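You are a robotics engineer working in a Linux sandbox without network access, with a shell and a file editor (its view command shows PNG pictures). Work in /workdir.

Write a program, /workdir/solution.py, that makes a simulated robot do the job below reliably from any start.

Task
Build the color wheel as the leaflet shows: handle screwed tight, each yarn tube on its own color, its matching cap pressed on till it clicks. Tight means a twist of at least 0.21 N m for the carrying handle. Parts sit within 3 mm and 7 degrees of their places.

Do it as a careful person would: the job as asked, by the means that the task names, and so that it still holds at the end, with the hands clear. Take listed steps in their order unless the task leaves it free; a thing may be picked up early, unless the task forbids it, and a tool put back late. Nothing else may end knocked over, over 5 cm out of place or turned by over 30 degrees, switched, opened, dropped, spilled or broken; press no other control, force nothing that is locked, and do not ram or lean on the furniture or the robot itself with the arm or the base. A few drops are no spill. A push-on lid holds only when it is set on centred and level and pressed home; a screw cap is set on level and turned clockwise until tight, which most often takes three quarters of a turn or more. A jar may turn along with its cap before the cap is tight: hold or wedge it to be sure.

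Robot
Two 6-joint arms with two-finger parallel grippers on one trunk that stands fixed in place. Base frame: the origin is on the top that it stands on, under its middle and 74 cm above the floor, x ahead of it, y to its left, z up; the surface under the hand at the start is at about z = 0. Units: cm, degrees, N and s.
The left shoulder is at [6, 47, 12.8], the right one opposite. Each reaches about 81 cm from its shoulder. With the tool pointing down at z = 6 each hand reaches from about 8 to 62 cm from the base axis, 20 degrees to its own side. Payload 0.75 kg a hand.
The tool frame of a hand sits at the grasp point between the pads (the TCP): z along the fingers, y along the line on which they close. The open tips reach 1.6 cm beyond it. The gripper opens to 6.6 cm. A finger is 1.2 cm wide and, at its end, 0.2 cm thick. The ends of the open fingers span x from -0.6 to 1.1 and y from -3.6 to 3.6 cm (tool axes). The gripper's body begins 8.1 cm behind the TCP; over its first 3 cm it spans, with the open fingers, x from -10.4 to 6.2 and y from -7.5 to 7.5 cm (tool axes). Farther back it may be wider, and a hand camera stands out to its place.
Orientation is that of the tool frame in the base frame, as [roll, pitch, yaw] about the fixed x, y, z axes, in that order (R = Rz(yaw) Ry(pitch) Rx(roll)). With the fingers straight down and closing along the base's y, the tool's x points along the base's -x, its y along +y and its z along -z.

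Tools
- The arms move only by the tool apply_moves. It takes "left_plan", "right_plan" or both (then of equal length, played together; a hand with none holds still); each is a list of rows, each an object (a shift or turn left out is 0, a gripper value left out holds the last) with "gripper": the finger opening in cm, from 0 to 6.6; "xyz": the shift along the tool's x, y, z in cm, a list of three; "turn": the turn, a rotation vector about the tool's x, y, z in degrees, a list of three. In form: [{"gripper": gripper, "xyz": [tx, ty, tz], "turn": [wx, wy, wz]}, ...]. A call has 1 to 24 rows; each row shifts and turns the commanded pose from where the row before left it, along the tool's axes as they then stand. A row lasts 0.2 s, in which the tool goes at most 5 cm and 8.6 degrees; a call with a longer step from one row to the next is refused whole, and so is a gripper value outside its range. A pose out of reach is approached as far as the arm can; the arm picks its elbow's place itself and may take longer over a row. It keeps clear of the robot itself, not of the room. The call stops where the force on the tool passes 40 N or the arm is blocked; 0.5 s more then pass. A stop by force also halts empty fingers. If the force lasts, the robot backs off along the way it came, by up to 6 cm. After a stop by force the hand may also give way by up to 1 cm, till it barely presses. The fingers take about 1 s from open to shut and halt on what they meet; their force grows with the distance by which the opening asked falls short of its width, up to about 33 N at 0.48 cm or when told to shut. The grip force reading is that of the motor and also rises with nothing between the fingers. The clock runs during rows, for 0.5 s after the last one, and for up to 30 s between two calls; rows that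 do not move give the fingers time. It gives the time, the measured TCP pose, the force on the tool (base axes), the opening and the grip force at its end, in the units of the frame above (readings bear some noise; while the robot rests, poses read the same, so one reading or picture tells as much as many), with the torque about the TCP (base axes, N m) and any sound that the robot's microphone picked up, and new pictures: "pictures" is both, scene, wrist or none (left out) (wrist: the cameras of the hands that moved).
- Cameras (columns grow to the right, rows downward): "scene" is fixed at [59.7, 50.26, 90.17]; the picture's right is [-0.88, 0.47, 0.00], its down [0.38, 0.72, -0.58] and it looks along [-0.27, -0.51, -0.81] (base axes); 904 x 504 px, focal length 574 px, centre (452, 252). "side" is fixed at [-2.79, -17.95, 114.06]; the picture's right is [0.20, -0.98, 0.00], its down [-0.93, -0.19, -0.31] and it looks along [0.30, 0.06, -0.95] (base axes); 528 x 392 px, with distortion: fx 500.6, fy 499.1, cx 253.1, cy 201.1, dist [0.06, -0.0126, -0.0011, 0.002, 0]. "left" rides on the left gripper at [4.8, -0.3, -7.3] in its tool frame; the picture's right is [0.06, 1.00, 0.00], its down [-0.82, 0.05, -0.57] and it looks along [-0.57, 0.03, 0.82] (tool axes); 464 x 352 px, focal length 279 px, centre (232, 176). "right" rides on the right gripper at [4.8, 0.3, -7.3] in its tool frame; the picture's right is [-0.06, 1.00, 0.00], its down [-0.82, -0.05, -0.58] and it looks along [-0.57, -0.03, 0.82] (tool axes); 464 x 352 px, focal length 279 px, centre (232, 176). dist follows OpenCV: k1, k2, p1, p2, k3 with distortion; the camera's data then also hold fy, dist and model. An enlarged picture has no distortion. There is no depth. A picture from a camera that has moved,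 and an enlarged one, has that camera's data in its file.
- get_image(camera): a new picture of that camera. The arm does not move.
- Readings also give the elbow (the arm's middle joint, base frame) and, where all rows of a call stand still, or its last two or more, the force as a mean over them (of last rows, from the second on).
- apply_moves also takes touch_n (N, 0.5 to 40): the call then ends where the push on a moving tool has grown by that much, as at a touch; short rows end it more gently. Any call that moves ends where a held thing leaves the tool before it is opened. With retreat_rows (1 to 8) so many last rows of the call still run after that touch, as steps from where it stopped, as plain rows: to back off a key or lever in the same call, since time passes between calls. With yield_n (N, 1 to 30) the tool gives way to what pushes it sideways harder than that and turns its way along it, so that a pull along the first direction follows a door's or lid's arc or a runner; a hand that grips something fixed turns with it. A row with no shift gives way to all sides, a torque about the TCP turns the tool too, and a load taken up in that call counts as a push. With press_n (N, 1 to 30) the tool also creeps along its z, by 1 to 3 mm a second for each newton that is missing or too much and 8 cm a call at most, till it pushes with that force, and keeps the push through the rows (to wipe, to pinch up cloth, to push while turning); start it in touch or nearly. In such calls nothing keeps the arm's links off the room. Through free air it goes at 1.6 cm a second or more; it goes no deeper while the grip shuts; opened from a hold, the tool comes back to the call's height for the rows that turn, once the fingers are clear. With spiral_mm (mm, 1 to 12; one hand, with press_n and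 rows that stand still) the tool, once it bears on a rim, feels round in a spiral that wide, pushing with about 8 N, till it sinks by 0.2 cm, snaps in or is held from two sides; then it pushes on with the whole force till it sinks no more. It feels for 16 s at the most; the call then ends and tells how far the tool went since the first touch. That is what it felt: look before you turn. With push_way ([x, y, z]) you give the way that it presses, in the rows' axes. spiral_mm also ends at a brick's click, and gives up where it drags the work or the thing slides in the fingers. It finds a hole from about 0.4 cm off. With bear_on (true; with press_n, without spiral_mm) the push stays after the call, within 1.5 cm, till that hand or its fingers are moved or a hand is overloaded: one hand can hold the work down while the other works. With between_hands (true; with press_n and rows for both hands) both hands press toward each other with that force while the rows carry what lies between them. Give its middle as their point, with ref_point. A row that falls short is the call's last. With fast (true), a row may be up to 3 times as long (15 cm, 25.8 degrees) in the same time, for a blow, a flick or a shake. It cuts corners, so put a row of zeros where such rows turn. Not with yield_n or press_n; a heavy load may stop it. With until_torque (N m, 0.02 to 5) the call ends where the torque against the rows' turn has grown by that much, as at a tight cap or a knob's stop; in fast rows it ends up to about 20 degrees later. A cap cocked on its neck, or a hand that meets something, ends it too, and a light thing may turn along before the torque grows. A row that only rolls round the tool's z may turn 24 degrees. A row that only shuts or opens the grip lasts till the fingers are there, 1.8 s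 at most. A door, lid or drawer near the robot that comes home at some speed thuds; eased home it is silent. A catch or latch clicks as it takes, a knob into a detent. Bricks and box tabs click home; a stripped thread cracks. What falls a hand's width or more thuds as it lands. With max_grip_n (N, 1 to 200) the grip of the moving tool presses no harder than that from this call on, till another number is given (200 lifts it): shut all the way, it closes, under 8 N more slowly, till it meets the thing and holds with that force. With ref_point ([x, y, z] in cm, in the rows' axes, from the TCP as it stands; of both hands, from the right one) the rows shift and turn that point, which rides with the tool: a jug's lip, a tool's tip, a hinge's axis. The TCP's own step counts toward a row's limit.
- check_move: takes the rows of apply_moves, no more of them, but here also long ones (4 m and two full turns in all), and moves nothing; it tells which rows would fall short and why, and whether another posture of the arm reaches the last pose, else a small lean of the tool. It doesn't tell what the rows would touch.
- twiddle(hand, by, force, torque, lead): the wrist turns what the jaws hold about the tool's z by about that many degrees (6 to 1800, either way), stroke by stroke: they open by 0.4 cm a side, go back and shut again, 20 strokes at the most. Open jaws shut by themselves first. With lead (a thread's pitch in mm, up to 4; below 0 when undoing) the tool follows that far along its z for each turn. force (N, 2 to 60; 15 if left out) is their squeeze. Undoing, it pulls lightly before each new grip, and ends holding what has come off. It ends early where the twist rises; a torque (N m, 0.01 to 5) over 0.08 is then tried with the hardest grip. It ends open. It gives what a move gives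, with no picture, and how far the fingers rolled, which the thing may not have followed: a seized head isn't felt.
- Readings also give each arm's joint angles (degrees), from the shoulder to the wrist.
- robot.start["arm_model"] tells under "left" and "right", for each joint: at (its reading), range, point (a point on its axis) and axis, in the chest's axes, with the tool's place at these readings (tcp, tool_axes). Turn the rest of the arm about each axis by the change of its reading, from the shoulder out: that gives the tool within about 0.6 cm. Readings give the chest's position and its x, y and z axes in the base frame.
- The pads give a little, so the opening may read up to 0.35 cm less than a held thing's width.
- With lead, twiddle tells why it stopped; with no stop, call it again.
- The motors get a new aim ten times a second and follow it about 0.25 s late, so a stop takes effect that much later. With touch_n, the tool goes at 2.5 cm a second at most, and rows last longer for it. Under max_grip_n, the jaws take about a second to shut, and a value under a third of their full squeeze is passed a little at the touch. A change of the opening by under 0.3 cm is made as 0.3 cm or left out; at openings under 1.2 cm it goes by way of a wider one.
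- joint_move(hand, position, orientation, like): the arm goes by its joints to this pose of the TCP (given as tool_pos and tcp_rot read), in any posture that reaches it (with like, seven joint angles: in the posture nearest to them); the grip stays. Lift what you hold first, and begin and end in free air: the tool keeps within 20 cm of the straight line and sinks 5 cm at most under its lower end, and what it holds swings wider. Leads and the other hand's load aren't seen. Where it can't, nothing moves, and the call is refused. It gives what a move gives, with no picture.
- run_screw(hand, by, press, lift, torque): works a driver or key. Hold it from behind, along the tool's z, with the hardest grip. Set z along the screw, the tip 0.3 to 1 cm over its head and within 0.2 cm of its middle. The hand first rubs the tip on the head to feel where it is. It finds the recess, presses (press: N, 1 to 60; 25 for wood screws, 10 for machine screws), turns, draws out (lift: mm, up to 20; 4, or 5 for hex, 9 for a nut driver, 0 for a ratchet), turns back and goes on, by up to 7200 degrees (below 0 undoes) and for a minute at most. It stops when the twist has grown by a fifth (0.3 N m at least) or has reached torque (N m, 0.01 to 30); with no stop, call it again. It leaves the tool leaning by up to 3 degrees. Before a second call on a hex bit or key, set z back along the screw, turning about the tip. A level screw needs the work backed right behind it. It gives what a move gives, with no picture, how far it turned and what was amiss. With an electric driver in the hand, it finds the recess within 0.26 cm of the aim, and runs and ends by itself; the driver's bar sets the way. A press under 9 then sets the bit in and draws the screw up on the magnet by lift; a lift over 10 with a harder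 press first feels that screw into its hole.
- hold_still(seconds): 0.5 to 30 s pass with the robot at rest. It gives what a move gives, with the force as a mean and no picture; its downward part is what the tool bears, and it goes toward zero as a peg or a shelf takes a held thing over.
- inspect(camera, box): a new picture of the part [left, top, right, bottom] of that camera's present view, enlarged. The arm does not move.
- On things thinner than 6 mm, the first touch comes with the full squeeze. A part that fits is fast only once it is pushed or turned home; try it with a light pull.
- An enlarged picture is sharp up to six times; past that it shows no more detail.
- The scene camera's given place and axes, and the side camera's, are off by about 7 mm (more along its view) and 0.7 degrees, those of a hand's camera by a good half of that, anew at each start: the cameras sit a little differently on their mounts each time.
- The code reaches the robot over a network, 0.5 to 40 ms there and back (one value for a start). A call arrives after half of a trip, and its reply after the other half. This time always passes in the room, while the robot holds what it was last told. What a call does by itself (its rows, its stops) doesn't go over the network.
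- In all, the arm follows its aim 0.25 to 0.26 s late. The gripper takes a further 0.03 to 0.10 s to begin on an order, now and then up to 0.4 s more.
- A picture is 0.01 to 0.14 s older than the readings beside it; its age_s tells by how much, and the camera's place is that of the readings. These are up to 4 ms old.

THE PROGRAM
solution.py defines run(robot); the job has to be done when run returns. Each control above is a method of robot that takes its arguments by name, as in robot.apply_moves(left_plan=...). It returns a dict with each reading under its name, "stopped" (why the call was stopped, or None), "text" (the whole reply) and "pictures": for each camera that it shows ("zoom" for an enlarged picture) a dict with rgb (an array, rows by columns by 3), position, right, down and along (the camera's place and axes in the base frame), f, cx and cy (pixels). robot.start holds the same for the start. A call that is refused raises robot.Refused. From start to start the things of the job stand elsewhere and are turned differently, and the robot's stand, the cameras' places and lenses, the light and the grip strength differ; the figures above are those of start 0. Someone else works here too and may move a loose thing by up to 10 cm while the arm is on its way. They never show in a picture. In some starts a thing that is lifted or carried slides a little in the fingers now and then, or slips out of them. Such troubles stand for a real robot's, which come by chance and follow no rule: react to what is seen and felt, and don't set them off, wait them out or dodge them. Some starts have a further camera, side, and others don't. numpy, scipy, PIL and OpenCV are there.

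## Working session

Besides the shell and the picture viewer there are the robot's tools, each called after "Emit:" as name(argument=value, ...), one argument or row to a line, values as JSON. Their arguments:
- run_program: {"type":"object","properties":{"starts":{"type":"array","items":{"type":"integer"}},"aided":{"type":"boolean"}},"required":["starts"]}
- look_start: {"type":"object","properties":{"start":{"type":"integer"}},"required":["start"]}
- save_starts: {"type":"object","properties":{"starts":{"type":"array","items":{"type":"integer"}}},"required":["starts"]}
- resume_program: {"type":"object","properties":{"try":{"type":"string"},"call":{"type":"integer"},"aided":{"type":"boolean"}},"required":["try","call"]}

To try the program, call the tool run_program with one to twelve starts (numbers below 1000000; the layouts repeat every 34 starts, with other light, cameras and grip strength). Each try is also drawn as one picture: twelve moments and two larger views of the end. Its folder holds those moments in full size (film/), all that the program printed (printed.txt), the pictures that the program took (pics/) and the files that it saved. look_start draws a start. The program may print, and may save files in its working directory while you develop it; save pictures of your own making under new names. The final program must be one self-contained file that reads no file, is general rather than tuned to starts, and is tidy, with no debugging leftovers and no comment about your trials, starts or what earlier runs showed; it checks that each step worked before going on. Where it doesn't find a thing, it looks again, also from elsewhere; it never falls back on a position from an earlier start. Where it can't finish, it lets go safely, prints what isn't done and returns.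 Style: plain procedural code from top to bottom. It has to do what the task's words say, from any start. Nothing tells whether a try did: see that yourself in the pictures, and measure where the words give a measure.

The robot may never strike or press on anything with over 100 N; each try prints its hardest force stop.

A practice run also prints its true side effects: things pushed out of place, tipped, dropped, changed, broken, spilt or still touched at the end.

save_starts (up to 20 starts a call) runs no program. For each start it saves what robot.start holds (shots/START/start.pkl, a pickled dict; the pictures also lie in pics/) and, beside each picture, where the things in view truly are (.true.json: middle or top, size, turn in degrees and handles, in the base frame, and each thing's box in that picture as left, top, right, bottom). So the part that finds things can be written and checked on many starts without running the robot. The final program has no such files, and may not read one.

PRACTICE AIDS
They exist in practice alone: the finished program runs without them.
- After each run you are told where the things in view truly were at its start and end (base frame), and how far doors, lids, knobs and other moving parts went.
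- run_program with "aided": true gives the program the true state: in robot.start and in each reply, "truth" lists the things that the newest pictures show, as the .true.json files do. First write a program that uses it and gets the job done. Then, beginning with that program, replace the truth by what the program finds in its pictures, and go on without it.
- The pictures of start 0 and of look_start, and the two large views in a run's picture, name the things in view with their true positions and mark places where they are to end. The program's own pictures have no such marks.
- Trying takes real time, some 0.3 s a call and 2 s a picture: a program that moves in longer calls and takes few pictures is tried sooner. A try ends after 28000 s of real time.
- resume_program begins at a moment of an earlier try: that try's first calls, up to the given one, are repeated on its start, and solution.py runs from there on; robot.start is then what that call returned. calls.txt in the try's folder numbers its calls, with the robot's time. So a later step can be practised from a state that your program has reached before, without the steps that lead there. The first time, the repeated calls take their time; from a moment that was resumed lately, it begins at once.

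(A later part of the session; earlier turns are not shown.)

```bash
cd /workdir/src; cat 70_grasp.py; cat 75_take.py
```

```text
# ---------------------------------------------------------------- choosing grasps
#
# A hold is a part's pose in the tool frame. The fingers close across the part's axis, at some
# height along it; the hold's lean is the angle between that axis and the tool's. A stance is a
# way for an arm to take or leave a part in a given pose with a given hold.

STEPS = ('spacer', 'plate', 'handle', 'tube', 'cap')
GRIP_HEIGHTS = {'spacer': (1.1, 0), 'plate': (0.5,), 'handle': (2.4, 0.3, -2.4),
                'tube': (3.3, 1.5, 0, -2.5), 'cap': (0.1,)}
GRIP_FORCE = {'spacer': 20, 'plate': 30, 'handle': 24, 'tube': 20, 'cap': 20}
SEAT_HEIGHT = {'spacer': 3.1, 'plate': 6.2, 'handle': 10.5, 'tube': 5.75, 'cap': 10.0}
ENTRY = {'spacer': 7.5, 'plate': 3.3, 'handle': 1.3, 'tube': 4.8, 'cap': 1.3}       # first touch, over the seat
SEATING_LEAN = {'spacer': 30, 'plate': 30, 'handle': 0, 'tube': 20, 'cap': 20}
LEANS = (0, 10, -10, 20, -20, 30, -30, 45, -45, 60, -60, 90, -90, 110, -110, 130, -130, 150, -150, 165, -165, 180)
BACK = 6


def new_hold(part, lean, height):
    axes = tool_down(30, lean).T
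    return Record(part=part, p=np.array([0, 0, 1]) - height * axes[:, 2], axes=axes, spoilt=False)


def lean_of(hold):
    return angle_between(hold.axes[:, 2], np.array([0, 0, -1]))


def thickness(part):
    """The part's width where the fingers take it."""
    return 2 * max(radius for radius, _, _ in BODY[part.kind] if radius < 3)


def tool_for(hold, p, axes):
    """The tool pose that puts the held part in a pose."""
    tool = axes @ hold.axes.T
    return p - tool @ hold.p, tool


def seat_of(world, part):
    """The pose in which a part is to end."""
    if part.color is None:
        return at_height(world.wheel, SEAT_HEIGHT[part.kind]), rot_z(world.wheel[2])
    middle, angle = world.wheel, world.wheel[2] - 60 * COLORS.index(part.color)
    if world.plate.done:
        middle, angle = world.plate.p, angle + wrap(heading(world.plate.axes[:, 0]) - angle, 60)
    return at_height(middle + RING_CIRCLE * direction(angle), SEAT_HEIGHT[part.kind]), np.eye(3)


def its_turn(world, part):
    """Whether the leaflet's steps before the part's own are done."""
    return all(other.done for other in world.parts if STEPS.index(other.kind) < STEPS.index(part.kind))


def distance_from_post(world, part):
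    """How near a part comes to the wheel's axis."""
    return min(cdist(np.linspace(*np.split(rims, 2), 9).reshape(-1, 3)[:, :2], [world.wheel[:2]]).min()
               for rims in body_points(part))


def find_stance(world, arm, hold, p, axes, rise=3, liking=None):
    """The best stance from which the hand can both back away open and rise with the part; or None."""
    part = hold.part
    if part.kind != 'plate':
        axes = rot_z(heading(axes[:, 2])) @ rot_y(angle_between(axes[:, 2], UP))
    options = []
    for spin in range(0, 360, 60 if part.kind == 'plate' else 15):
        tcp, tool = tool_for(hold, p, axes @ rot_z(spin))
        if tool[2, 2] > -0.4 or abs(tool[2, 1]) > 0.45 or not comfortable(joints_for(arm, tcp, tool)):
            continue
        way = [joints_for(arm, tcp + shift, tool) for shift in (*np.outer((0, 1.5, 3.5, BACK), -tool[:, 2]), rise * UP)]
        if not comfortable(way[3], 3):
            del way[3]
        if all(comfortable(q, 3) for q in way):
            cost = 0.5 * max(map(strain, way)) + 4 * abs(tool[2, 1]) + (liking(tool) if liking else 0) + whim(world)
            options.append((cost, way, tool))
    best, ground = None, np.vstack(body_points(new_part(part.kind, None, p, axes)))[:, 2].min()
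    for cost, way, tool in sorted(options, key=lambda option: option[0]):
        for extra, gap in ((0, 2.4), (0.5, 1.2)):
            if best and cost + extra > best.cost:
                continue
            width = thickness(part) + gap
            room = clearance(world, arm, way, hand_balls(width), [part]).min()
            tips = p[2] + ((hand_balls(width)[:, :3] - hold.p) @ tool[2]).min()
            total = cost + extra + 3 * max(0, 1.2 - room) ** 2 + 50 * max(0, ground + 0.2 - tips)
            if room > 0.1 and (best is None or total < best.cost):
                best = Record(arm=arm, hold=hold, cost=total, p=p, axes=tool @ hold.axes, tool=tool, width=width,
                              q=way[0], back=way[-2], above=way[-1])
    return best


def seating_stance(world, arm, hold):
    """The stance that seats the held part, turned so that the other arm can look across the fingers."""
    part = hold.part
    if hold.spoilt or lean_of(hold) > SEATING_LEAN[part.kind] + (5 if part.kind == 'handle' else 9):
        return None
    p, axes = seat_of(world, part)
    watcher = unit(at_height(shoulder_of(arm.other) - p, 0))
    return find_stance(world, arm, hold, p, axes, ENTRY[part.kind] + 2.5,
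                       lambda tool: 1.5 * (tool[:, 0] @ watcher) ** 2 + (lean_of(hold) / 25) ** 2)


def taking_stances(world, part):
    """The best stance for each arm and hold in which the part can be taken from where it is."""
    stances = []
    rise = max(3, SEAT_HEIGHT[part.kind] + ENTRY[part.kind] + 1 - part.p[2]) if on_the_wheel(world, part) else 3

    def liking(tool):
        return sum(3 * math.exp(-norm(turn_vector(tool.T @ failed)) / 25) for failed in part.shunned)

    poses = [part.axes, flipped(part).axes] if part.kind == 'spacer' else [part.axes]
    for lean in LEANS[:7] if part.kind == 'plate' or upright(part) and part.kind == 'tube' else LEANS:
        for rank, height in enumerate(GRIP_HEIGHTS[part.kind]):
            hold = new_hold(part, lean, height)
            for arm, axes in itertools.product(world.arms, poses) if held_balls(hold)[:, 2].min() > -5.5 else ():
                stance = find_stance(world, arm, hold, part.p, axes, rise, liking)
                if stance:
                    stance.cost += 0.6 * rank + 2 * (1 + stance.tool[2, 2])
                    stances.append(stance)
    return sorted(stances, key=lambda stance: stance.cost)


def on_the_wheel(world, part):
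    return norm((part.p - world.wheel)[:2]) < RING_CIRCLE + 1


def free_spots(world, part, span):
    """Level places on the table or the boards for a part that spans so far from its middle, and the room round each."""
    spots = level_grid((30, 0), 48, 2, 0).reshape(-1, 3)
    spots = spots[(spots[:, 0] > 9) & (spots[:, 0] < 50)]
    level = np.ones(len(spots), bool)
    for board in (thing for thing in world.fixtures if thing.kind == 'board'):
        beyond = (np.abs((spots - board.p) @ board.axes)[:, :2] - [13.5, 13.9]).max(1)
        level &= np.abs(beyond) > span + 1.2
        spots[beyond < 0, 2] = 0.8
    room = np.min([gaps_to(thing, spots + 0.7 * UP) for thing in obstacles(world, [part]) if thing.kind != 'board'], 0)
    keep = level & (room > span + 1.5)
    return spots[keep], room[keep] - BODY[part.kind][0][0]


def likely_spots(world, part, span, giver, taker):
    """A few free spots that suit both the arm that puts the part down and the one that takes it next."""
    spots, room = free_spots(world, part, span)
    cost = 0.08 * np.maximum(7 - room, 0) ** 2 + cdist(spots, [part.p])[:, 0] / 60 + spots[:, 2]
    for arm, easy in ((giver, 52), (taker, 48)):
        reach = cdist(spots[:, :2], [shoulder_of(arm)[:2]])[:, 0]
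        cost += (np.maximum(reach - easy, 0) / 7) ** 2 + (np.maximum(34 - reach, 0) / 7) ** 2
    chosen = []
    for _ in range(8 if len(spots) else 0):
        chosen.append(spots[cost.argmin()])
        cost += 3 * np.exp(-cdist(spots, chosen[-1:])[:, 0] / 3)
    return chosen


def ways_to_rest(part):
    """Tilts in which a part may be let go on a level place, each with its span, its middle's height and a penalty."""
    radius, bottom = BODY[part.kind][0][:2]
    tilts = {'plate': {0: 2.5}, 'cap': {0: 2.5, 22: 8, 40: 12, 90: 25, 180: 45}}.get(part.kind, {0: 2.5, 90: 25})
    return [(tilt, max(radius, -bottom * (tilt == 90)), np.abs(rot_y(tilt)[2]) @ [radius, 0, -bottom], penalty)
            for tilt, penalty in tilts.items()]


def plan_move(world, part, takes):
    """Choose one of the stances that take a part, and the one that leaves it: on its seat or on the way there."""
    plans = []
    for take in takes if its_turn(world, part) else ():
        seating = seating_stance(world, take.arm, take.hold)
        if seating:
            plans.append((take.cost + seating.cost, take, seating, True))
    holds = [new_hold(part, lean, GRIP_HEIGHTS[part.kind][0]) for lean in LEANS]
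    finals = sorted(filter(None, (seating_stance(world, arm, hold) for arm in world.arms for hold in holds[:7])),
                    key=lambda stance: stance.cost)
    if not finals:
        raise Trouble(f'neither arm reaches the place of the {part.name}')
    for (tilt, span, lift, penalty), giver in itertools.product(ways_to_rest(part), world.arms):
        mine = [take for take in takes if take.arm is giver and abs(lean_of(take.hold) - tilt) < 66][:8]
        nexts = finals[:4] if tilt < 90 else [Record(arm=giver, hold=hold, cost=3) for hold in holds
                                              if 25 < tilt - lean_of(hold) < 55]
        spots = likely_spots(world, part, span, giver, nexts[0].arm) if mine else ()
        for spot, turn in itertools.product(spots, range(0, 360, 45) if tilt else (0,)):
            least = min((plan[0] for plan in plans), default=math.inf) - penalty
            if mine[0].cost + nexts[0].cost > least:
                break
            p, rest = spot + lift * UP, rot_z(turn) @ rot_y(tilt)
            settled = (spot + 0.8 * UP, np.eye(3)) if 0 < tilt < 90 else (p, rest)
            retakes = ((after, find_stance(world, after.arm, after.hold, *settled)) for after in nexts)
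            onward = min((after.cost + retake.cost for after, retake in retakes if retake), default=12)
            for take in (take for take in mine if take.cost + onward < least):
                leave = find_stance(world, giver, take.hold, p, rest)
                if leave:
                    plans.append((penalty + take.cost + leave.cost + onward, take, leave, False))
    if not plans:
        raise Trouble(f'there is no way to move the {part.name}')
    return min(plans, key=lambda plan: plan[0])[1:]


# ---------------------------------------------------------------- taking and leaving parts

def gripping(arm):
    return 2.1 < arm.width < thickness(arm.held.part) + 0.3


def check_grip(arm):
    if not gripping(arm):
        raise Trouble(f'the {arm.held.part.name} is not held well: the opening is {arm.width:.1f} cm')


def matching_axes(axes, part):
    """The axes nearest to the given ones that, by its symmetry, describe the part as it is."""
    up = part.axes[:, 2] * (np.sign(part.axes[:, 2] @ axes[:, 2]) if part.kind == 'spacer' else 1)
    axes = turn_onto(axes[:, 2], up) @ axes
    return axes @ rot_z(wrap(heading(axes.T @ part.axes[:, 0]), 60)) if part.kind == 'plate' else axes


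def refit_neighbours(world, part, view):
    for other in neighbours(world, part):
        if not other.done and norm((other.p - part.p)[:2]) < 8 and in_picture(view, project(view, other.p), 15):
            trial = Record(**vars(other))
            if fit_pose(trial, [view], neighbours(world, other), (0.8, 0.4, 0.2), near_pose(other, 0.5, 2)) > 0.6:
                other.p = trial.p


def take(world, stance):
    """Go for a part, close the fingers on it and lift it; False if a closer look calls for a new plan."""
    arm, part = stance.arm, stance.hold.part
    travel(world, arm, stance.back, stance.width)
    view = look(arm)
    refit(world, part, [view])
    if part.kind == 'cap' and not part.oriented and right_way_round(world, part, view) < 0:
        examine(world, part)
        return False
    watch_for_strays(world, view, part.p)
    refit_neighbours(world, part, view)
    axes = matching_axes(stance.axes, part)
    p, tool = tool_for(stance.hold, part.p, axes)
    way = straight_path(arm, p, tool)
    if (way is None or norm(part.p - stance.p) > 1.5 or angle_between(axes[:, 2], stance.axes[:, 2]) > 12
            or clearance(world, arm, way, hand_balls(stance.width), [part]).min() < 0):
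        return False
    arm.stance = stance
    part.shunned.append(tool)
    glide(arm, p - 1.8 * tool[:, 2], tool, step=2)
    refit(world, part, [look(arm)], 0.35)
    p, tool = tool_for(stance.hold, part.p, matching_axes(axes, part))
    for back in (0.9, 0):
        glide(arm, p - back * tool[:, 2], tool, free=back > 0)
        if (p - arm.p) @ tool[:, 2] > back + 0.5:
            raise Trouble(f'the fingers met something on their way to the {part.name}')
    set_grip(arm, 0, GRIP_FORCE[part.kind])
    part.axes = matching_axes(axes, part)
    hold = hold_between(arm.p, arm.axes, part, part)
    hold.p[1], hold.axes = 0, turn_onto(hold.axes[:, 2], hold.axes[:, 2] * [1, 0, 1]) @ hold.axes
    arm.held = hold
    check_grip(arm)
    overhang = BODY['plate'][0][0] + 0.4 - distance_from_post(world, part)
    if world.plate.done and part.p[2] < PLATE_LEVEL - 1 and overhang > 0:
        glide(arm, arm.p + 0.6 * UP + overhang * unit(at_height(part.p - world.wheel, 0)), step=1)
    glide(arm, at_height(arm.p, pose_at(arm, stance.above)[0][2]), step=1.5)
    check_grip(arm)
    arm.stance, part.shunned, part.false_leads, part.mendings = None, [], [], 0
    return True


def carry(world, stance):
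    travel(world, stance.arm, stance.above)
    check_grip(stance.arm)
    stance.arm.stance = stance


def lower(arm, p, axes, step):
    """Come down to a tool pose by small steps, or until something holds the tool back."""
    top = arm.p[2] - p[2]
    for height in np.linspace(top, 0, max(1, math.ceil(top / step)) + 1)[1:]:
        before = arm.p[2]
        glide(arm, p + height * UP, axes, free=False)
        if arm.p[2] - p[2] - height > 1.3 * step and before - arm.p[2] < 0.45 * step:
            return


def let_go(arm):
    """Open the fingers and draw the hand back along them."""
    arm.held = None
    set_grip(arm, arm.stance.width if arm.stance else OPEN)
    arm.stance = None
    for back in np.arange(BACK, 0, -1):
        path = straight_path(arm, arm.p - back * arm.axes[:, 2], arm.axes)
        if path and comfortable(path[-1], 1):
            follow(arm, path, step=2)
            return


def put_down(world, stance):
    arm, part = stance.arm, stance.hold.part
    carry(world, stance)
    watch_for_strays(world, refit_in_hand(arm), stance.p)
    p, tool = tool_for(arm.held, stance.p, turn_onto(part.axes[:, 2], stance.axes[:, 2]) @ part.axes)
    glide(arm, p + 1.4 * UP, tool, step=1.5)
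    glide(arm, p + 0.7 * UP, tool)
    lower(arm, p - 0.8 * UP, tool, 0.25)
    let_go(arm)
    if part.kind == 'cap' and part.axes[2, 2] > 0.6:    # let go on its edge, it tips down flat
        edge = min(body_points(part)[0], key=lambda point: point[2])
        part.p, part.axes = edge + thickness(part) / 2 * unit(at_height(part.p - edge, 0)) + 0.8 * UP, np.eye(3)
```

```bash
cd /workdir/src; cat 90_steps.py
```

```text
# ---------------------------------------------------------------- the steps of the job

THREAD, PITCH = 0.5, 0.125      # how far the handle sinks as it is screwed on, in all and with each turn
TIGHT = 0.27                    # N m beyond the wrist's own friction
ATTEMPTS = 18


def seating_pose(world, arm):
    """The tool pose that puts the held part on its seat."""
    part = arm.held.part
    p, axes = seat_of(world, part)
    return tool_for(arm.held, p, matching_axes(part.axes, new_part(part.kind, None, p, axes)))


def hover(world, arm, *heights):
    """Take the held part through these heights over its first touch with its seat."""
    p, tool = seating_pose(world, arm)
    for height in heights:
        glide(arm, p + (ENTRY[arm.held.part.kind] + height) * UP, tool, step=1.5, rest=1)


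def line_up(world, arm):
    """Come down to just over the first touch, again and again until the part's lower end is well centred."""
    part = arm.held.part
    for tolerance in (0.07, 0.08, 0.1, 0.12, 0.15):
        hover(world, arm, 0.55, 0.25)
        lower_end = part.p + BODY[part.kind][0][1] * part.axes[:, 2]
        if norm((lower_end - seat_of(world, part)[0])[:2]) < tolerance:
            return
        hover(world, arm, 1.4, 0.9)


def insert(world, arm, postures):
    """Bring the held part down onto its seat; where it meets a rim it is lifted and gauged anew."""
    part = arm.held.part
    seat = seat_of(world, part)[0]
    rest, slack = THREAD * (part.kind == 'handle'), 0.7 if part.kind == 'cap' else 0.45
    hover(world, arm, 1.8)
    gauge(world, arm, postures, seat)
    for _ in range(4):
        hover(world, arm, 1.3, 0.9)
        gauge(world, arm, postures, seat)
        line_up(world, arm)
        p, tool = seating_pose(world, arm)
        lower(arm, p + (rest - 0.1) * UP, tool, 0.5)
        check_grip(arm)
        if part.p[2] - seat[2] - rest < slack:
            return
        slack += 0.6 * (part.kind == 'tube')        # the plate guides it, and shade may hide its lower end
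        hover(world, arm, 1.8)
    arm.held.spoilt = part.kind != 'plate'
    raise Trouble(f'the {part.name} does not go onto its seat')


def press(arm):
    """Push straight down, harder step by step, until there is a click; whether the push became a firm one."""
    p, axes = arm.p, arm.axes
    for force in range(6, 37, 5):
        q = joints_for(arm, at_height(p, arm.p[2]), axes, arm.q)
        if arm.clicks or arm.force[2] > 26 or arm.p[2] < p[2] - 2 or q is None:
            break
        follow(arm, [q + force * push_torques(q) * SOFTNESS], step=12, rest=1, free=False)
    return arm.force[2] > 22


def twist(arm, height):
    """Turn the held handle clockwise, down from a height, as far as the wrist goes; whether the torque ended it."""
    handle, path, q = arm.held.part, [], arm.q
    for angle in range(8, 330, 8):
        sunk = at_height(handle.p, height - PITCH * angle / 360)
        q = joints_for(arm, *tool_for(arm.held, sunk, rot_z(-angle) @ handle.axes), q)
        if not comfortable(q, 3) or q[5] > 160:
            break
        path.append(q)
    return bool(path and follow(arm, path, turn=8, free=False, until_torque=0.2)['stopped'])


def start_thread(world, arm):
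    """Give the handle a first turn under a light push, and see that it stays down on its stud."""
    park(world, arm.other)
    twist(arm, SEAT_HEIGHT['handle'] + THREAD - 0.2)
    if world.handle.p[2] > SEAT_HEIGHT['handle'] + THREAD + 0.35:
        raise Trouble('the handle does not take the thread')


def tighten(arm, friction):
    """Turn on by small steps; whether the torque at rest has been high enough three times."""
    firm = 0
    for _ in range(12):
        if firm == 3 or not comfortable(arm.q, 0):
            break
        aim = arm.aim + [0, 0, 0, 0, 0, 2.5]
        play(arm, rows_to(arm, [aim]))
        arm.aim = aim
        firm += arm.torque[2] > friction + TIGHT
    return firm == 3


def regrip_handle(world, arm, force):
    """Open, turn the wrist back and close on the handle's knob again; gives the wrist's friction."""
    handle = world.handle
    arm.held = None
    set_grip(arm, 4.8)
    handle.p = at_height(world.wheel, np.clip(handle.p[2] - SEAT_HEIGHT['handle'], 0, THREAD) + SEAT_HEIGHT['handle'])
    handle.axes = np.eye(3)
    p = tool_for(new_hold(handle, 0, GRIP_HEIGHTS['handle'][0]), handle.p, handle.axes)[0]
    q = joints_for(arm, p + UP, tool_down(heading(arm.axes[:, 0])), arm.q)
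    if q is None:
        raise Trouble('the handle is out of reach')
    follow(arm, [back for back in joint_line(q, np.array([*q[:5], -160])) if comfortable(back, 3)] or [q], turn=16)
    friction = np.clip(abs(arm.torque[2]), 0.08, 0.2)
    glide(arm, p, tool_down(heading(arm.axes[:, 0])))
    set_grip(arm, 0, force)
    handle.p = at_height(arm.p, handle.p[2])
    arm.held = hold_between(arm.p, arm.axes, handle, handle)
    check_grip(arm)
    return friction


def screw_on(world, arm):
    """Screw the handle down, stroke by stroke; whether it got tight."""
    force = GRIP_FORCE['handle']
    for _ in range(9):
        friction = regrip_handle(world, arm, force)
        if twist(arm, world.handle.p[2] - 0.05):
            if tighten(arm, friction):
                return True
            force += 4
    return False


def offset_from_seat(world, part):
    """How far a part is beside its seat and over it, and how much it leans."""
    offset = part.p - seat_of(world, part)[0]
    return norm(offset[:2]), offset[2], angle_between(part.axes[:, 2], UP)


def on_its_seat(world, part):
    beside, over, lean = offset_from_seat(world, part)
    return beside < 0.6 and abs(over) < 1.0 and lean < 10


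def judge(world, part, views, pressed=False):
    """Note from views of its seat whether a part is done, is lost or needs more work."""
    if not measure(world, part, views):
        lose(part, seat_of(world, part)[0])
        raise Trouble(f'the {part.name} is not to be seen on its seat')
    beside, over, lean = offset_from_seat(world, part)
    if part.kind == 'cap':
        part.done = on_its_seat(world, part) and (part.fastened or pressed and over < 0.3)
    elif part.kind == 'handle':
        part.done = on_its_seat(world, part) and part.fastened and (over < 0.3 or part.mendings > 0)
    else:
        part.done = beside < 0.35 and over < 0.25 and lean < 6
    if not part.done:
        raise Trouble(f'the {part.name} is not home yet')


def fasten_handle(world, arm):
    """Screw on the handle that stands on its stud between the fingers, and look at the result."""
    try:
        world.handle.fastened = screw_on(world, arm)
    finally:
        let_go(arm)
    judge(world, world.handle, views_round_wheel(world, 2))


def seat(world, stance):
    """Carry the held part to its seat, fasten it there and look at the result."""
    arm, part = stance.arm, stance.hold.part
    postures = watch_postures(world, stance)
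    carry(world, stance)
    arm.clicks = 0
    insert(world, arm, postures)
    if part.kind == 'handle':
        start_thread(world, arm)
        return fasten_handle(world, arm)
    if part.kind == 'cap':
        press(arm)
    let_go(arm)
    part.fastened = arm.clicks > 0
    judge(world, part, watch(world, arm, postures, field_of(part, stance.p)))


def fasten(world, part):
    """Screw on the handle that already stands on its stud, or press a cap home with the shut fingers."""
    heights = {'handle': GRIP_HEIGHTS['handle'][0], 'cap': BODY['cap'][0][2] + 1.1}
    stances = [find_stance(world, arm, new_hold(part, lean, heights[part.kind]), part.p, np.eye(3))
               for arm in world.arms for lean in ((0,) if part.kind == 'handle' else LEANS[:3])]
    if not any(stances):
        raise Trouble(f'neither arm reaches the {part.name}')
    stance = min(filter(None, stances), key=lambda stance: stance.cost)
    arm = stance.arm
    stance.width *= part.kind == 'handle'
    travel(world, arm, stance.back, stance.width)
    arm.stance, arm.clicks = stance, 0
    p, tool = pose_at(arm, stance.q)
    glide(arm, p + UP, tool, step=2)
    glide(arm, p, tool)
    if part.kind == 'handle':
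        park(world, arm.other)
        return fasten_handle(world, arm)
    pressed = press(arm)
    let_go(arm)
    part.fastened |= arm.clicks > 0
    judge(world, part, views_round_wheel(world, 2), pressed)


def come_clear(arm):
    """Raise the hand from where it was at work, with its part if it still has one."""
    if arm.held:
        play(arm, [{}] * 4)
        if not gripping(arm):
            lose(arm.held.part, arm.p)
            arm.held = None
    if arm.stance and arm.held:
        stance, arm.stance = arm.stance, None
        glide(arm, at_height(arm.p, pose_at(arm, stance.above)[0][2]))
    elif arm.stance:
        let_go(arm)


def recover(world):
    """Bring the hands clear, and find again what has been lost."""
    for arm in world.arms:
        come_clear(arm)
    if world.wheel_lost:
        refind_wheel(world)
    for part in world.parts:
        may_be_seated = part.p is None and (world.plate.done or not part.color)
        if may_be_seated and norm((part.last - seat_of(world, part)[0])[:2]) < 2:
            measure(world, part, views_round_wheel(world, 2))
    search(world)


def blocker_of(world, part):
    """The nearest loose part that may keep the fingers from this one and can itself be taken."""
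    nearby = [other for other in loose_parts(world) if other is not part and norm(other.p - part.p) < 12]
    for other in sorted(nearby, key=lambda other: norm(other.p - part.p)):
        if taking_stances(world, other):
            return other
    lose(part, part.p)
    raise Trouble(f'there is no way to take the {part.name}')


def advance(world, part):
    """One move of a part: onto its seat if an arm can put it there, else to a better place."""
    holder = next((arm for arm in world.arms if arm.held), None)
    part = holder.held.part if holder else part
    if part.p is None:
        raise Trouble(f'the {part.name} is not to be found')
    if not holder and on_its_seat(world, part) and (part.fastened or part.mendings < 2):
        part.mendings += 1
        if part.kind in ('cap', 'handle'):
            return fasten(world, part)
        return judge(world, part, views_round_wheel(world, 2))
    if not (holder or part.oriented or part.kind in ('spacer', 'plate') or part.axes[2, 2] > 0.8):
        examine(world, part)
    takes = [Record(arm=holder, hold=holder.held, cost=0)] if holder else taking_stances(world, part)
    if not takes:
        return advance(world, blocker_of(world, part))
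    taking, leaving, final = plan_move(world, part, takes)
    if holder or take(world, taking):
        (seat if final else put_down)(world, leaving)


def work_on(world, part, finished):
    """Move a part on until finished() holds, mending what goes wrong on the way."""
    troubled, world.setbacks = False, 0
    for _ in range(ATTEMPTS):
        try:
            if troubled:
                recover(world)
            troubled = False
            if not finished():
                advance(world, part)
            if finished():
                return
        except (Trouble, ValueError) as trouble:
            print(f'{part.name}: {trouble}')
            troubled, world.setbacks = True, world.setbacks + 1
    raise Trouble(f'gave up on the {part.name}')


def get_bearings(world):
    """Calibrate the arms and find everything on the table."""
    for attempts_left in (2, 1, 0):
        try:
            views = calibrate(world)
            views += survey(world, 12, earlier=views)
            break
        except Trouble:
            if not attempts_left:
                raise
    find_fixtures(world, views)
    for part in world.parts:
        part.last = np.array([33, 25 if part.color else -35, 0])
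    detect(world, world.parts, views)
    search(world)


def check_all(world):
    """Look once more at the finished wheel; what no longer shows on its seat is lost."""
    views = views_round_wheel(world, 4)
    for part in world.parts[:1:-1]:
        capped = any(other.done and (other.kind, other.color) == ('cap', part.color)
                     for other in neighbours(world, part))
        if not capped and not (measure(world, part, views) and on_its_seat(world, part)):
            lose(part, seat_of(world, part)[0])


def lies_ready(world, part):
    """Whether a part is off the wheel base, where the plate would cover it; the handle has to stand as well."""
    return part.p is None or (len(free_arms(world)) == 2 and distance_from_post(world, part) > WHEEL_RADIUS
                              and (upright(part) or part is not world.handle))


def build(world):
    get_bearings(world)
    for part in world.parts[2:]:
        work_on(world, part, lambda: lies_ready(world, part))
    for _ in range(2):
        for part in world.parts:
            work_on(world, part, lambda: part.done)
        check_all(world)
        if all(part.done for part in world.parts):
            return


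def wind_up(world, arm):
    """Put down what the arm still holds, and park it."""
    come_clear(arm)
    if arm.held:
        try:
            arm.held.spoilt = True
            put_down(world, plan_move(world, arm.held.part, [Record(arm=arm, hold=arm.held, cost=0)])[1])
        except Trouble:
            lower(arm, at_height(arm.p, 1), arm.axes, 0.5)
            let_go(arm)
    park(world, arm)


def run(robot):
    world = new_world(robot)
    try:
        build(world)
    except Exception as trouble:
        print(f'Stopped: {trouble}.')
    for arm in world.arms:
        try:
            wind_up(world, arm)
        except Trouble as trouble:
            print(f'The {arm.name} arm is not parked: {trouble}.')
    undone = [part.name for part in world.parts if not part.done]
    print('Not done: ' + ', '.join(undone) + '.' if undone else 'The color wheel is built.')
```

```bash
cd /workdir/runs; ls -d 05*; cat 052_start1048/printed.txt | head -40; wc -l 052_start1048/calls.txt; ls 052_start1048/pics | wc -l; cd ../dev; cat t49.py; cat pv.py; cat build.py
```

```text
050_start413
050_start414
050_start415
050_start418
050_start419
050_start420
050_start421
050_start422
050_start423
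050_start425
050_start426
050_start427
051_start413
052_start1040
052_start1041
052_start1042
052_start1043
052_start1044
052_start1045
052_start1046
052_start1047
052_start1048
052_start1049
052_start1051
052_start1052
handle: the right arm was stopped: stopped in row 4 (right hand): the held thing left the tool; the commanded pose is now the measured one
handle: the handle is not where it was
handle: the handle is not where it was
handle: the handle is not where it was
handle: the handle is not where it was
handle: the handle is not where it was
handle: the handle is not where it was
handle: the handle is not where it was
handle: the handle is not where it was
spacer: the spacer is not where it was
handle: the handle is not where it was
handle: the handle is not where it was
handle: the handle is not where it was
handle: the handle is not where it was
handle: the handle is not where it was
handle: the handle is not to be found
handle: the handle is not where it was
handle: the handle is not where it was
handle: the handle is not where it was
handle: the handle is not where it was
handle: the handle is not to be found
handle: the handle is not where it was
handle: the handle is not to be found
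handle: the handle is not where it was
handle: the handle is not to be found
handle: the handle is not where it was
handle: the handle is not where it was
handle: the handle is not where it was
Stopped: gave up on the handle.
Not done: handle, red tube, orange tube, yellow tube, purple tube, blue tube, green tube, red cap, orange cap, yellow cap, purple cap, blue cap, green cap.
824 052_start1048/calls.txt
750
from pv import *
from d1 import tname
import lib,time,re
def report(run,w,V,T):
    t=time.time()
    for p in w.parts: p.false_leads=[]
    detect(w,w.parts,V); o=[]
    E={p.name:p.p-T[tname(p)]['centre'] for p in w.parts if p.p is not None and tname(p) in T}; m=np.median(list(E.values()),0)
    for p in w.parts:
        if p.p is None: o.append(f'{p.name} MISSING'); continue
        if tname(p) not in T: continue
        tilt=angle_between(p.axes[:,2],UP); tt=T[tname(p)]['tilt']; dt=min(abs(tilt-tt),abs(180-tilt-tt))
        if norm(E[p.name]-m)>0.9 or dt>(25 if p.kind=='cap' else 9): o.append(f'{p.name} e{(E[p.name]-m).round(1)} {tilt:.0f}/{tt}')
    print(run,len(V),f'{time.time()-t:.0f}s',*o,sep=' | ',flush=True)
if __name__=='__main__':
  for d in sorted(glob.glob('/workdir/runs/'+sys.argv[1])):
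    run=d[14:]; w=first_state(run); n0=int(sorted(glob.glob(d+'/state_*.pkl'))[0][-8:-4])
    V=load_views(run,w,range(2,90))[:26 if run<'034' else 28]
    report(run,w,V,cm.truth(int(run.split('start')[1])%34))
from vis import *
import glob,json,sys
def first_state(run):
    return pickle.load(open(sorted(glob.glob(f'/workdir/runs/{run}/state_*.pkl'))[0],'rb'))
def load_views(run,w,nums):
    V=[]
    for n in nums:
        for f in glob.glob(f'/workdir/runs/{run}/pics/{n:03d}_*.png'):
            name=f.split('_')[-1][:-4]
            if name not in('left','right'): continue
            j=json.load(open(f[:-4]+'.json')); j['rgb']=cv2.imread(f)[:,:,::-1].copy()
            arm=w.arms[name=='right']; arm.motors=np.array([0,0,90,0,80,0.]); arm.width=6.6
            v=hand_view(arm,j); v.n=n; V.append(v)
    return V
import glob,sys,json
def source():
    return '\n\n\n'.join(open(f).read().strip('\n') for f in sorted(glob.glob('/workdir/src/*.py')))+'\n'
if __name__=='__main__':
    open('/workdir/dev/lib.py','w').write(source())
    if len(sys.argv)>1:
        if sys.argv[1]=='final': open('/workdir/solution.py','w').write(source())
        else:
            json.dump(eval('dict('+sys.argv[1]+')'),open('/workdir/dev/cfg.json','w'))
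            open('/workdir/solution.py','w').write(source()+open('/workdir/dev/tail.py').read())
```

```bash
cd /workdir/src; cat 20_motion.py | sed -n 1,170p; sed -n 95,162p 10_geom.py
```

```text
# ---------------------------------------------------------------- moving an arm
#
# An arm's record holds its motor readings (motors), the pose last commanded (aim) and its
# calibration (error); q, p and axes are the true joint angles and tool pose that follow.

ERROR_SPREAD = np.array([1.0, 1.0, 1.0, 2.0, 2.0, 2.0,      # joint zeros
                         0.25, 0.25, 0.15,                  # shoulder
                         0.4, 0.4, 0.4, 0.35, 0.35, 0.2,    # camera place and turn
                         0.01])                             # focal length
SLACK = np.array([0.07, 0.2, 0.3, 0.15, 0.3, 0.4])          # smaller setbacks don't reverse a joint
SOFTNESS = np.array([0, 0.135, 0.15, 0.8, 0.2, 0])          # degrees that a joint gives for each N m


def new_arm(robot, name):
    arm = Record(robot=robot, name=name, error=np.zeros(len(ERROR_SPREAD)), side=np.ones(6),
                 band=np.array([0.22, 0.15, 0.45, 0.15, 0.13, 0.28]), balance=np.ones(3), held=None, other=None,
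                 stance=None, clicks=0, first_picture=robot.start['pictures'][name])
    take_readings(arm, robot.start)
    arm.aim = arm.motors - sag(arm.motors)
    return arm


def shoulder_of(arm):
    return SHOULDER[arm.name] + arm.error[6:9]


def joints_for(arm, p, axes, near=None):
    return inverse(shoulder_of(arm), p, axes, near)


def pose_at(arm, q):
    return forward(shoulder_of(arm), q)


def take_readings(arm, reply):
    key = arm.name + '_'
    joints = np.delete(np.array(reply[key + 'joint angles'], float), 2) * JOINT_SIGN[arm.name]
    axes = Rotation.from_euler('xyz', reply[key + 'tcp_rot'], degrees=True).as_matrix()
    finer = inverse(SHOULDER[arm.name], np.array(reply[key + 'tool_pos']), axes, joints)
    arm.motors = finer if finer is not None and np.abs(finer - joints).max() < 1 else joints
    arm.width = reply[key + 'gripper_width']
    arm.force = np.array(reply.get(key + 'mean force', reply[key + 'contact_force']), float)
    arm.torque = np.array(reply[key + 'wrist_torque'], float)
    update_pose(arm)


def update_pose(arm):
    arm.q = arm.motors + arm.error[:6]
    arm.p, arm.axes = pose_at(arm, arm.q)
    if arm.held:
        arm.held.part.p, arm.held.part.axes = arm.p + arm.axes @ arm.held.p, arm.axes @ arm.held.axes


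def sag(q):
    return weight_torques(q) * SOFTNESS


def resting_aim(arm, q):
    """The aim under which the joints rest at q, given their weight and the way they last turned."""
    band = arm.band + np.abs(weight_torques(q)) * [0, 0.075, 0, 0, 0, 0]
    return q - sag(q) + arm.side * band


def play(arm, rows, **options):
    try:
        reply = arm.robot.apply_moves(**{arm.name + '_plan': rows}, **options)
    except arm.robot.Refused as refusal:
        raise Trouble(f'a move of the {arm.name} arm was refused: {refusal}') from None
    take_readings(arm, reply)
    take_readings(arm.other, reply)
    arm.clicks += len(re.findall('heard.*(snap|click)', reply['text']))
    return reply


def rows_to(arm, aims):
    """Rows that lead the commanded pose through these motor angles."""
    rows = []
    p, axes = forward(0, arm.aim)
    for aim in aims:
        p1, axes1 = forward(0, aim)
        rows.append({'xyz': (axes.T @ (p1 - p)).tolist(), 'turn': turn_vector(axes.T @ axes1).tolist()})
        p, axes = p1, axes1
    return rows


def aims_for(arm, goals):
    """Motor aims that bring the joints through these angles."""
    aims, farthest = [], arm.motors
    for goal in goals:
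        arm.side = np.where((goal - farthest) * arm.side < -SLACK, -arm.side, arm.side)
        farthest = np.where((goal - farthest) * arm.side > 0, goal, farthest)
        aims.append(resting_aim(arm, goal))
    return aims


def pace(path, step, turn):
    """Points along a joint path, at most step cm and turn degrees apart and closer at both ends."""
    poses = [forward(0, q) for q in path]
    cost = [max(norm(b[0] - a[0]) / step, norm(turn_vector(a[1].T @ b[1])) / turn, 1e-6)
            for a, b in zip(poses, poses[1:])]
    along = np.concatenate([[0], np.cumsum(cost)])
    if along[-1] <= 0.4:
        return [path[-1]]
    count = max(2, math.ceil(along[-1] + 1.1))
    weights = np.ones(count)
    weights[0], weights[-1] = 0.55, 0.35
    marks = np.cumsum(weights) / weights.sum() * along[-1]
    path = np.array(path)
    return list(np.stack([np.interp(marks, along, path[:, j]) for j in range(6)], 1))


def too_long(rows, times=1):
    return any(norm(row['xyz']) > 4.9 * times or norm(row['turn']) > 8.4 * times for row in rows)


def follow(arm, path, step=3.0, turn=6.0, grip=None, rest=0, free=True, **options):
    """Run along a path of true joint angles; a move through free air also teaches where the aim lies."""
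    goals = [q - arm.error[:6] for q in pace([arm.q] + list(path), step, turn)]
    former_side = arm.side
    aims = aims_for(arm, goals)
    while too_long(rows_to(arm, aims), 1 if options else 3):
        aims = [aim for before, after in zip([arm.aim] + aims, aims) for aim in ((before + after) / 2, after)]
    aims += [aims[-1]] * rest
    for first in range(0, len(aims), 24):
        rows = rows_to(arm, aims[first:first + 24])
        if grip is not None and first == 0:
            rows[0]['gripper'] = grip
        reply = play(arm, rows, **options, **({'fast': True} if too_long(rows) else {}))
        if reply['stopped']:
            arm.aim = arm.motors - sag(arm.motors)
            if 'until_torque' in options:
                return reply
            raise Trouble(f'the {arm.name} arm was stopped: {reply["stopped"]}')
        arm.aim = aims[first + len(rows) - 1]
    if free:
        beyond = arm.motors - goals[-1]
        arm.band = np.clip(arm.band - 0.1 * (arm.side != former_side) * np.clip(beyond * arm.side, -0.4, 0.4), 0, 1)
        arm.aim = arm.aim + beyond - 0.35 * np.clip(beyond, -0.4, 0.4)
    return reply


def straight_path(arm, p, axes, start=None):
    """Joint angles along the straight line to a pose, or None where it leaves the arm's reach."""
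    q = arm.q if start is None else start
    p0, axes0 = pose_at(arm, q)
    turn = turn_vector(axes0.T @ axes)
    count = max(1, math.ceil(norm(p - p0) / 1.5), math.ceil(norm(turn) / 6))
    path = []
    for t in np.arange(1, count + 1) / count:
        q = joints_for(arm, p0 + t * (p - p0), axes0 @ turn_matrix(t * turn), q)
        if q is None or np.any(q < JOINT_LOW + 2) or np.any(q > JOINT_HIGH - 2):
            return None
        path.append(q)
    return path


def glide(arm, p, axes=None, **options):
    path = straight_path(arm, p, arm.axes if axes is None else axes)
    if path is None:
        raise Trouble(f'the {arm.name} arm does not reach {np.round(p, 1)}')
    return follow(arm, path, **options)


def set_grip(arm, width, force=None):
    options = {} if force is None else {'max_grip_n': force}
    return play(arm, [{'gripper': width}], **options)

    """Elbow, wrist, TCP (from the shoulder) and tool axes at joint angles q."""
    waist = rot_z(q[0])
    elbow = UPPER_ARM * waist @ rot_y(q[1] + ELBOW_BEND)[:, 2]
    fore = waist @ rot_y(q[1] + q[2])
    wrist = elbow + FOREARM * fore[:, 2]
    axes = fore @ rot_z(q[3]) @ rot_y(q[4]) @ rot_z(q[5])
    return elbow, wrist, wrist + HAND * axes[:, 2], axes


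def forward(shoulder, q):
    _, _, tcp, axes = skeleton(q)
    return shoulder + tcp, axes


def inverse(shoulder, p, axes, near=None):
    """Joint angles for a tool pose, or None; the wrist bends downward unless near says otherwise."""
    w = p - HAND * axes[:, 2] - shoulder
    d = norm(w)
    if not 8 < d < UPPER_ARM + FOREARM - 0.01:
        return None
    line = math.degrees(math.atan2(math.hypot(w[0], w[1]), w[2]))
    upper = line - math.degrees(math.acos((UPPER_ARM ** 2 + d * d - FOREARM ** 2) / (2 * UPPER_ARM * d)))
    fore = line + math.degrees(math.acos((FOREARM ** 2 + d * d - UPPER_ARM ** 2) / (2 * FOREARM * d)))
    m = (rot_z(heading(w)) @ rot_y(fore)).T @ axes
    q = np.array([heading(w), upper - ELBOW_BEND, fore - upper + ELBOW_BEND, heading(m[:, 2]),
                  math.degrees(math.acos(min(1, max(-1, m[2, 2])))), heading([-m[2, 0], m[2, 1]])])
    if near is None:
        return q
    flipped = np.array([*q[:3], q[3] + 180, -q[4], q[5] + 180])
    q, flipped = near + wrap(q - near), near + wrap(flipped - near)
    return q if np.abs(q - near).sum() <= np.abs(flipped - near).sum() else flipped


def comfortable(q, margin=6):
    """Whether a posture keeps away from the joint limits and from a straight elbow or wrist."""
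    return (q is not None and bool(np.all(q > JOINT_LOW + margin) and np.all(q < JOINT_HIGH - margin))
            and q[2] > 21 + 2.5 * margin and abs(q[3]) < 116 - margin
            and 12 + margin < q[4] < 126 - margin + 22 * min(0, math.cos(math.radians(q[5]))))


def strain(q):
    """How awkward a posture is, from 0 to a few units."""
    return (q[3] / 90) ** 2 + (q[5] / 160) ** 4 + max(0, (55 - q[2]) / 20) ** 2 + max(0, (40 - q[4]) / 20) ** 2


def tool_down(yaw, lean=0.0):
    """Tool axes with the camera toward the heading yaw; a lean tips the hand's body that way too."""
    return rot_z(yaw) @ rot_y(lean) @ np.diag([1., -1, -1])


def push_torques(q):
    """What each joint has to exert (N m) for the TCP to push straight down with 1 N."""
    height = forward(0, q)[0][2]
    return np.array([height - forward(0, q + turn)[0][2] for turn in np.eye(6)]) / math.radians(1) / 100


def weight_torques(q):
    """What the arm's own weight loads each joint with (N m)."""
    elbow, wrist, _, axes = skeleton(q)
    side = rot_z(q[0])[:, 1]
    fore = (wrist - elbow) / FOREARM
    hinge = axes @ rot_z(-q[5])[:, 1]
    moment = 0.35 * 3 * axes[:, 2] + 0.6 * (11 * axes[:, 2] - 2.5 * axes[:, 0])
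    about_elbow = moment + 1.41 * FOREARM * fore
    about_shoulder = about_elbow + 2.24 * elbow
    pull = [0.0981 * np.array([-m[1], m[0], 0]) for m in (about_shoulder, about_elbow, moment)]
    return np.array([0, pull[0] @ side, pull[1] @ side, pull[2] @ fore, pull[2] @ hinge, 0])
```

```bash
cd /workdir/dev; cat ed.py; cat tail.py | head -120; cat cfg.json
```

```text
import re
def sub(f,a,b):
    f='/workdir/src/'+f
    s=open(f).read(); assert s.count(a)==1,(f,a,s.count(a)); open(f,'w').write(s.replace(a,b))
def setdef(f,name,new):
    """replace a whole top-level function"""
    f='/workdir/src/'+f; s=open(f).read()
    m=re.search(r'^def '+name+r'\(.*?(?=^\S|\Z)',s,re.S|re.M); assert m,name
    tail='\n\n\n' if m.end()<len(s) else '\n'
    body=new.strip('\n')
    open(f,'w').write(s[:m.start()]+(body+tail if body else '')+s[m.end():])


# ================================================================ development only
import pickle, time, copy, json, os, traceback
CFG = json.load(open('/workdir/dev/cfg.json'))
np.set_printoptions(precision=2, suppress=True, linewidth=200)
LOG = open('log.txt', 'w', buffering=1)
ST = Record(calls=0, t=0, n=0, truth={}, world=None, pics=0)
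def log(*a): print(f'[{ST.calls} {ST.t:.0f}s]', *a, file=LOG)
class Spy:
    def __init__(s, robot): s.r = robot; s.start = {**robot.start, 'pictures': {'left': None, 'right': None}} if CFG.get('state') else robot.start; s.Refused = robot.Refused
    def __getattr__(s, name):
        def call(**k):
            ST.calls += 1
            r = getattr(s.r, name)(**k); ST.t = r.get('time_s', ST.t)
            if r.get('truth'):
                t = r['truth']; ST.truth = {x['name']: x for x in (t if isinstance(t, list) else t['things'])}
            for l in r['text'].split('\n'):
                if l.startswith('heard'): log(l)
            if r.get('stopped'): log('STOP', r['stopped'])
            return r
        return call
def tr(p):
    n = {'tube': f'{p.color} yarn tube', 'cap': f'{p.color} tube cap', 'spacer': 'long spacer', 'plate': 'tube guide plate', 'handle': 'carrying handle'}[p.kind]
    t = ST.truth.get(n)
    return f"T{t['centre']} t{t['tilt']}" if t else ''
def ps(p): return f'{p.name} {p.p} up{p.axes[:, 2] * 57.3} h{heading(p.axes[:, 0]):.1f} {tr(p)}' if p.p is not None else f'{p.name} lost'
def bare(v):
    return Record(**{**vars(v), 'hsv': None, 'smooth': None, 'labels': None, 'likeness': {}})
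def snapshot(world):
    rob = world.robot
    for x in (world, *world.arms): x.robot = None
    s = pickle.dumps(world)
    for x in (world, *world.arms): x.robot = rob
    return s
def dump(name, **k):
    ST.n += 1
    pickle.dump(k, open(f'{ST.calls:04d}_{name}.pkl', 'wb'))
def wrapf(name, after=None, before=None):
    f = globals()[name]
    def g(*a, **k):
        t = time.process_time(); b = before(*a, **k) if before else None
        r = f(*a, **k)
        if after: after(Record(r=r, b=b, dt=time.process_time() - t), *a, **k)
        return r
    globals()[name] = g
def sd(s):
    if not hasattr(s, 'tool'): return 'held'
    return f'{s.arm.name} c{s.cost:.1f} lean{lean_of(s.hold) * -np.sign(s.hold.axes[0, 2] + 1e-9):.0f} p{s.p} w{s.width:.1f} q{s.q.round()}'
_fit = fit_pose
def fit_pose(part, views, *a, **k):
    ST.fit = ST.share = _fit(part, views, *a, **k); ST.views = views
    return ST.share
_pres = presence
def presence(*a):
    ST.share = _pres(*a); return ST.share
wrapf('plan_move', lambda o, w, p, t: log(f'PLAN {o.dt:.1f}s', p.name, '\n    take', sd(o.r[0]), '\n    seat' if o.r[2] else '\n    put', sd(o.r[1])))
def _rb(w, p, v, *a):
    if CFG.get('dump'): dump('refit', world=snapshot(w), part=p.name, views=[bare(x) for x in v], args=a, truth=ST.truth)
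    return p.p
wrapf('refit', lambda o, w, p, v, *a: log('refit', ps(p), f'sh{ST.share:.2f} d{p.p - o.b}'), _rb)
def _lu(o, w, a):
    p = a.held.part; log('lined up', p.p + BODY[p.kind][0][1] * p.axes[:, 2] - seat_of(w, p)[0], 'calls', ST.calls - o.b)
wrapf('line_up', _lu, lambda w, a: ST.calls)
wrapf('refit_in_hand', lambda o, a: log('inhand', ps(a.held.part), f'sh{ST.share:.2f} d{a.held.p - o.b.p} {angle_between(a.held.axes[:, 2], o.b.axes[:, 2]):.1f}'), lambda a: a.held)
wrapf('right_way_round', lambda o, w, p, v: log('evidence', round(float(o.r), 2)))
wrapf('set_grip', lambda o, a, w, *f: log('grip', a.name, round(w, 1), '->', a.width))
wrapf('lower', lambda o, a, p, *x: log('lowered', a.p - p, 'F', a.force, ps(a.held.part).split(' up')[0] if a.held else ''))
wrapf('press', lambda o, a: log('pressed', o.r, a.force, 'moved', a.p - o.b[0], 'calls', ST.calls - o.b[1]), lambda a: (a.p, ST.calls))
wrapf('twist', lambda o, a, *x: log('twist', o.r, round(a.q[5] - o.b), a.torque, a.force, a.p, a.held.part.p), lambda a, *x: a.q[5])
wrapf('tighten', lambda o, a, f: log('TIGHTEN', o.r, f, round(a.q[5] - o.b), a.torque), lambda a, f: a.q[5])
def _g(o, w, a, posts, seat):
    p = a.held.part
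    log(f'gauge {o.dt:.1f}s', ps(p), f'sh{ST.share:.2f} n{len(ST.views)} miss{(p.p + BODY[p.kind][0][1] * p.axes[:, 2] - seat)[:2]} d{p.p - o.b[0]}')
def _gb(w, a, *x):
    ST.raw = []; return a.held.part.p,
wrapf('gauge', _g, _gb)
_gauge = gauge
def gauge(w, a, posts, seat):
    snap = snapshot(w); p = a.held.part
    try: _gauge(w, a, posts, seat)
    finally:
        if CFG.get('dump'): dump('gauge', world=snap, arm=a.name, seat=seat, views=ST.raw, truth=ST.truth, result=(p.p, p.axes))
ST.raw = []
def _a(o, w, v, pivot):
    ST.raw.append(bare(v))
    if o.r is None or CFG.get('anchors'): log('   anchor', v.hand, None if o.r is None else f'{pivot - v.place - (pivot - o.r.place) @ o.r.axes @ v.axes.T} {turn_vector(o.r.axes @ v.axes.T)} az{heading(v.place - pivot):.0f}')
wrapf('anchored', _a)
wrapf('measure', lambda o, w, p, *x: log('MEASURED', o.r, ps(p), f'sh{ST.fit:.2f}/{ST.share:.2f} n{len(x[0])}', o.r and p.p - seat_of(w, p)[0]))
wrapf('detect', lambda o, w, parts, v: log(f'detect {o.dt:.1f}s', *['\n    ' + ps(p) for p in parts]))
def _ck(w, part):
    open(f'state_{ST.calls:04d}.pkl', 'wb').write(snapshot(w))
wrapf('advance', None, _ck)
_print = print
def print(*a, **k):
    if 'file' not in k: log('PRINT', *a)
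    _print(*a, **k)
_gb2 = get_bearings
def get_bearings(w):
    if CFG.get('state'):
        robot = w.robot
        vars(w).update(vars(pickle.load(open(CFG['state'], 'rb')))); ST.calls = int(CFG['state'][-8:-4])
        for x in (w, *w.arms): x.robot = robot
    else:
        _gb2(w)
    ST.world = w
    log('wheel', w.wheel)
_work_on = work_on
class Enough(BaseException): pass
def work_on(w, part, fin):
    if sum(p.done for p in w.parts) >= CFG.get('count', 99): raise Enough
    _work_on(w, part, fin)
def _tb(name):
    f = globals()[name]
    def g(*a):
        try: return f(*a)
        except Trouble: raise
        except Exception: log('CRASH', traceback.format_exc()); _print('CRASH'); raise
    globals()[name] = g
for _n in ('advance', 'recover', 'get_bearings', 'check_all'): _tb(_n)
{"hook": "/workdir/dev/h_deep.py", "parts": ["red tube"], "state": "/workdir/runs/050_start413/state_0253.pkl", "force": 28, "depth": 0.8}
```

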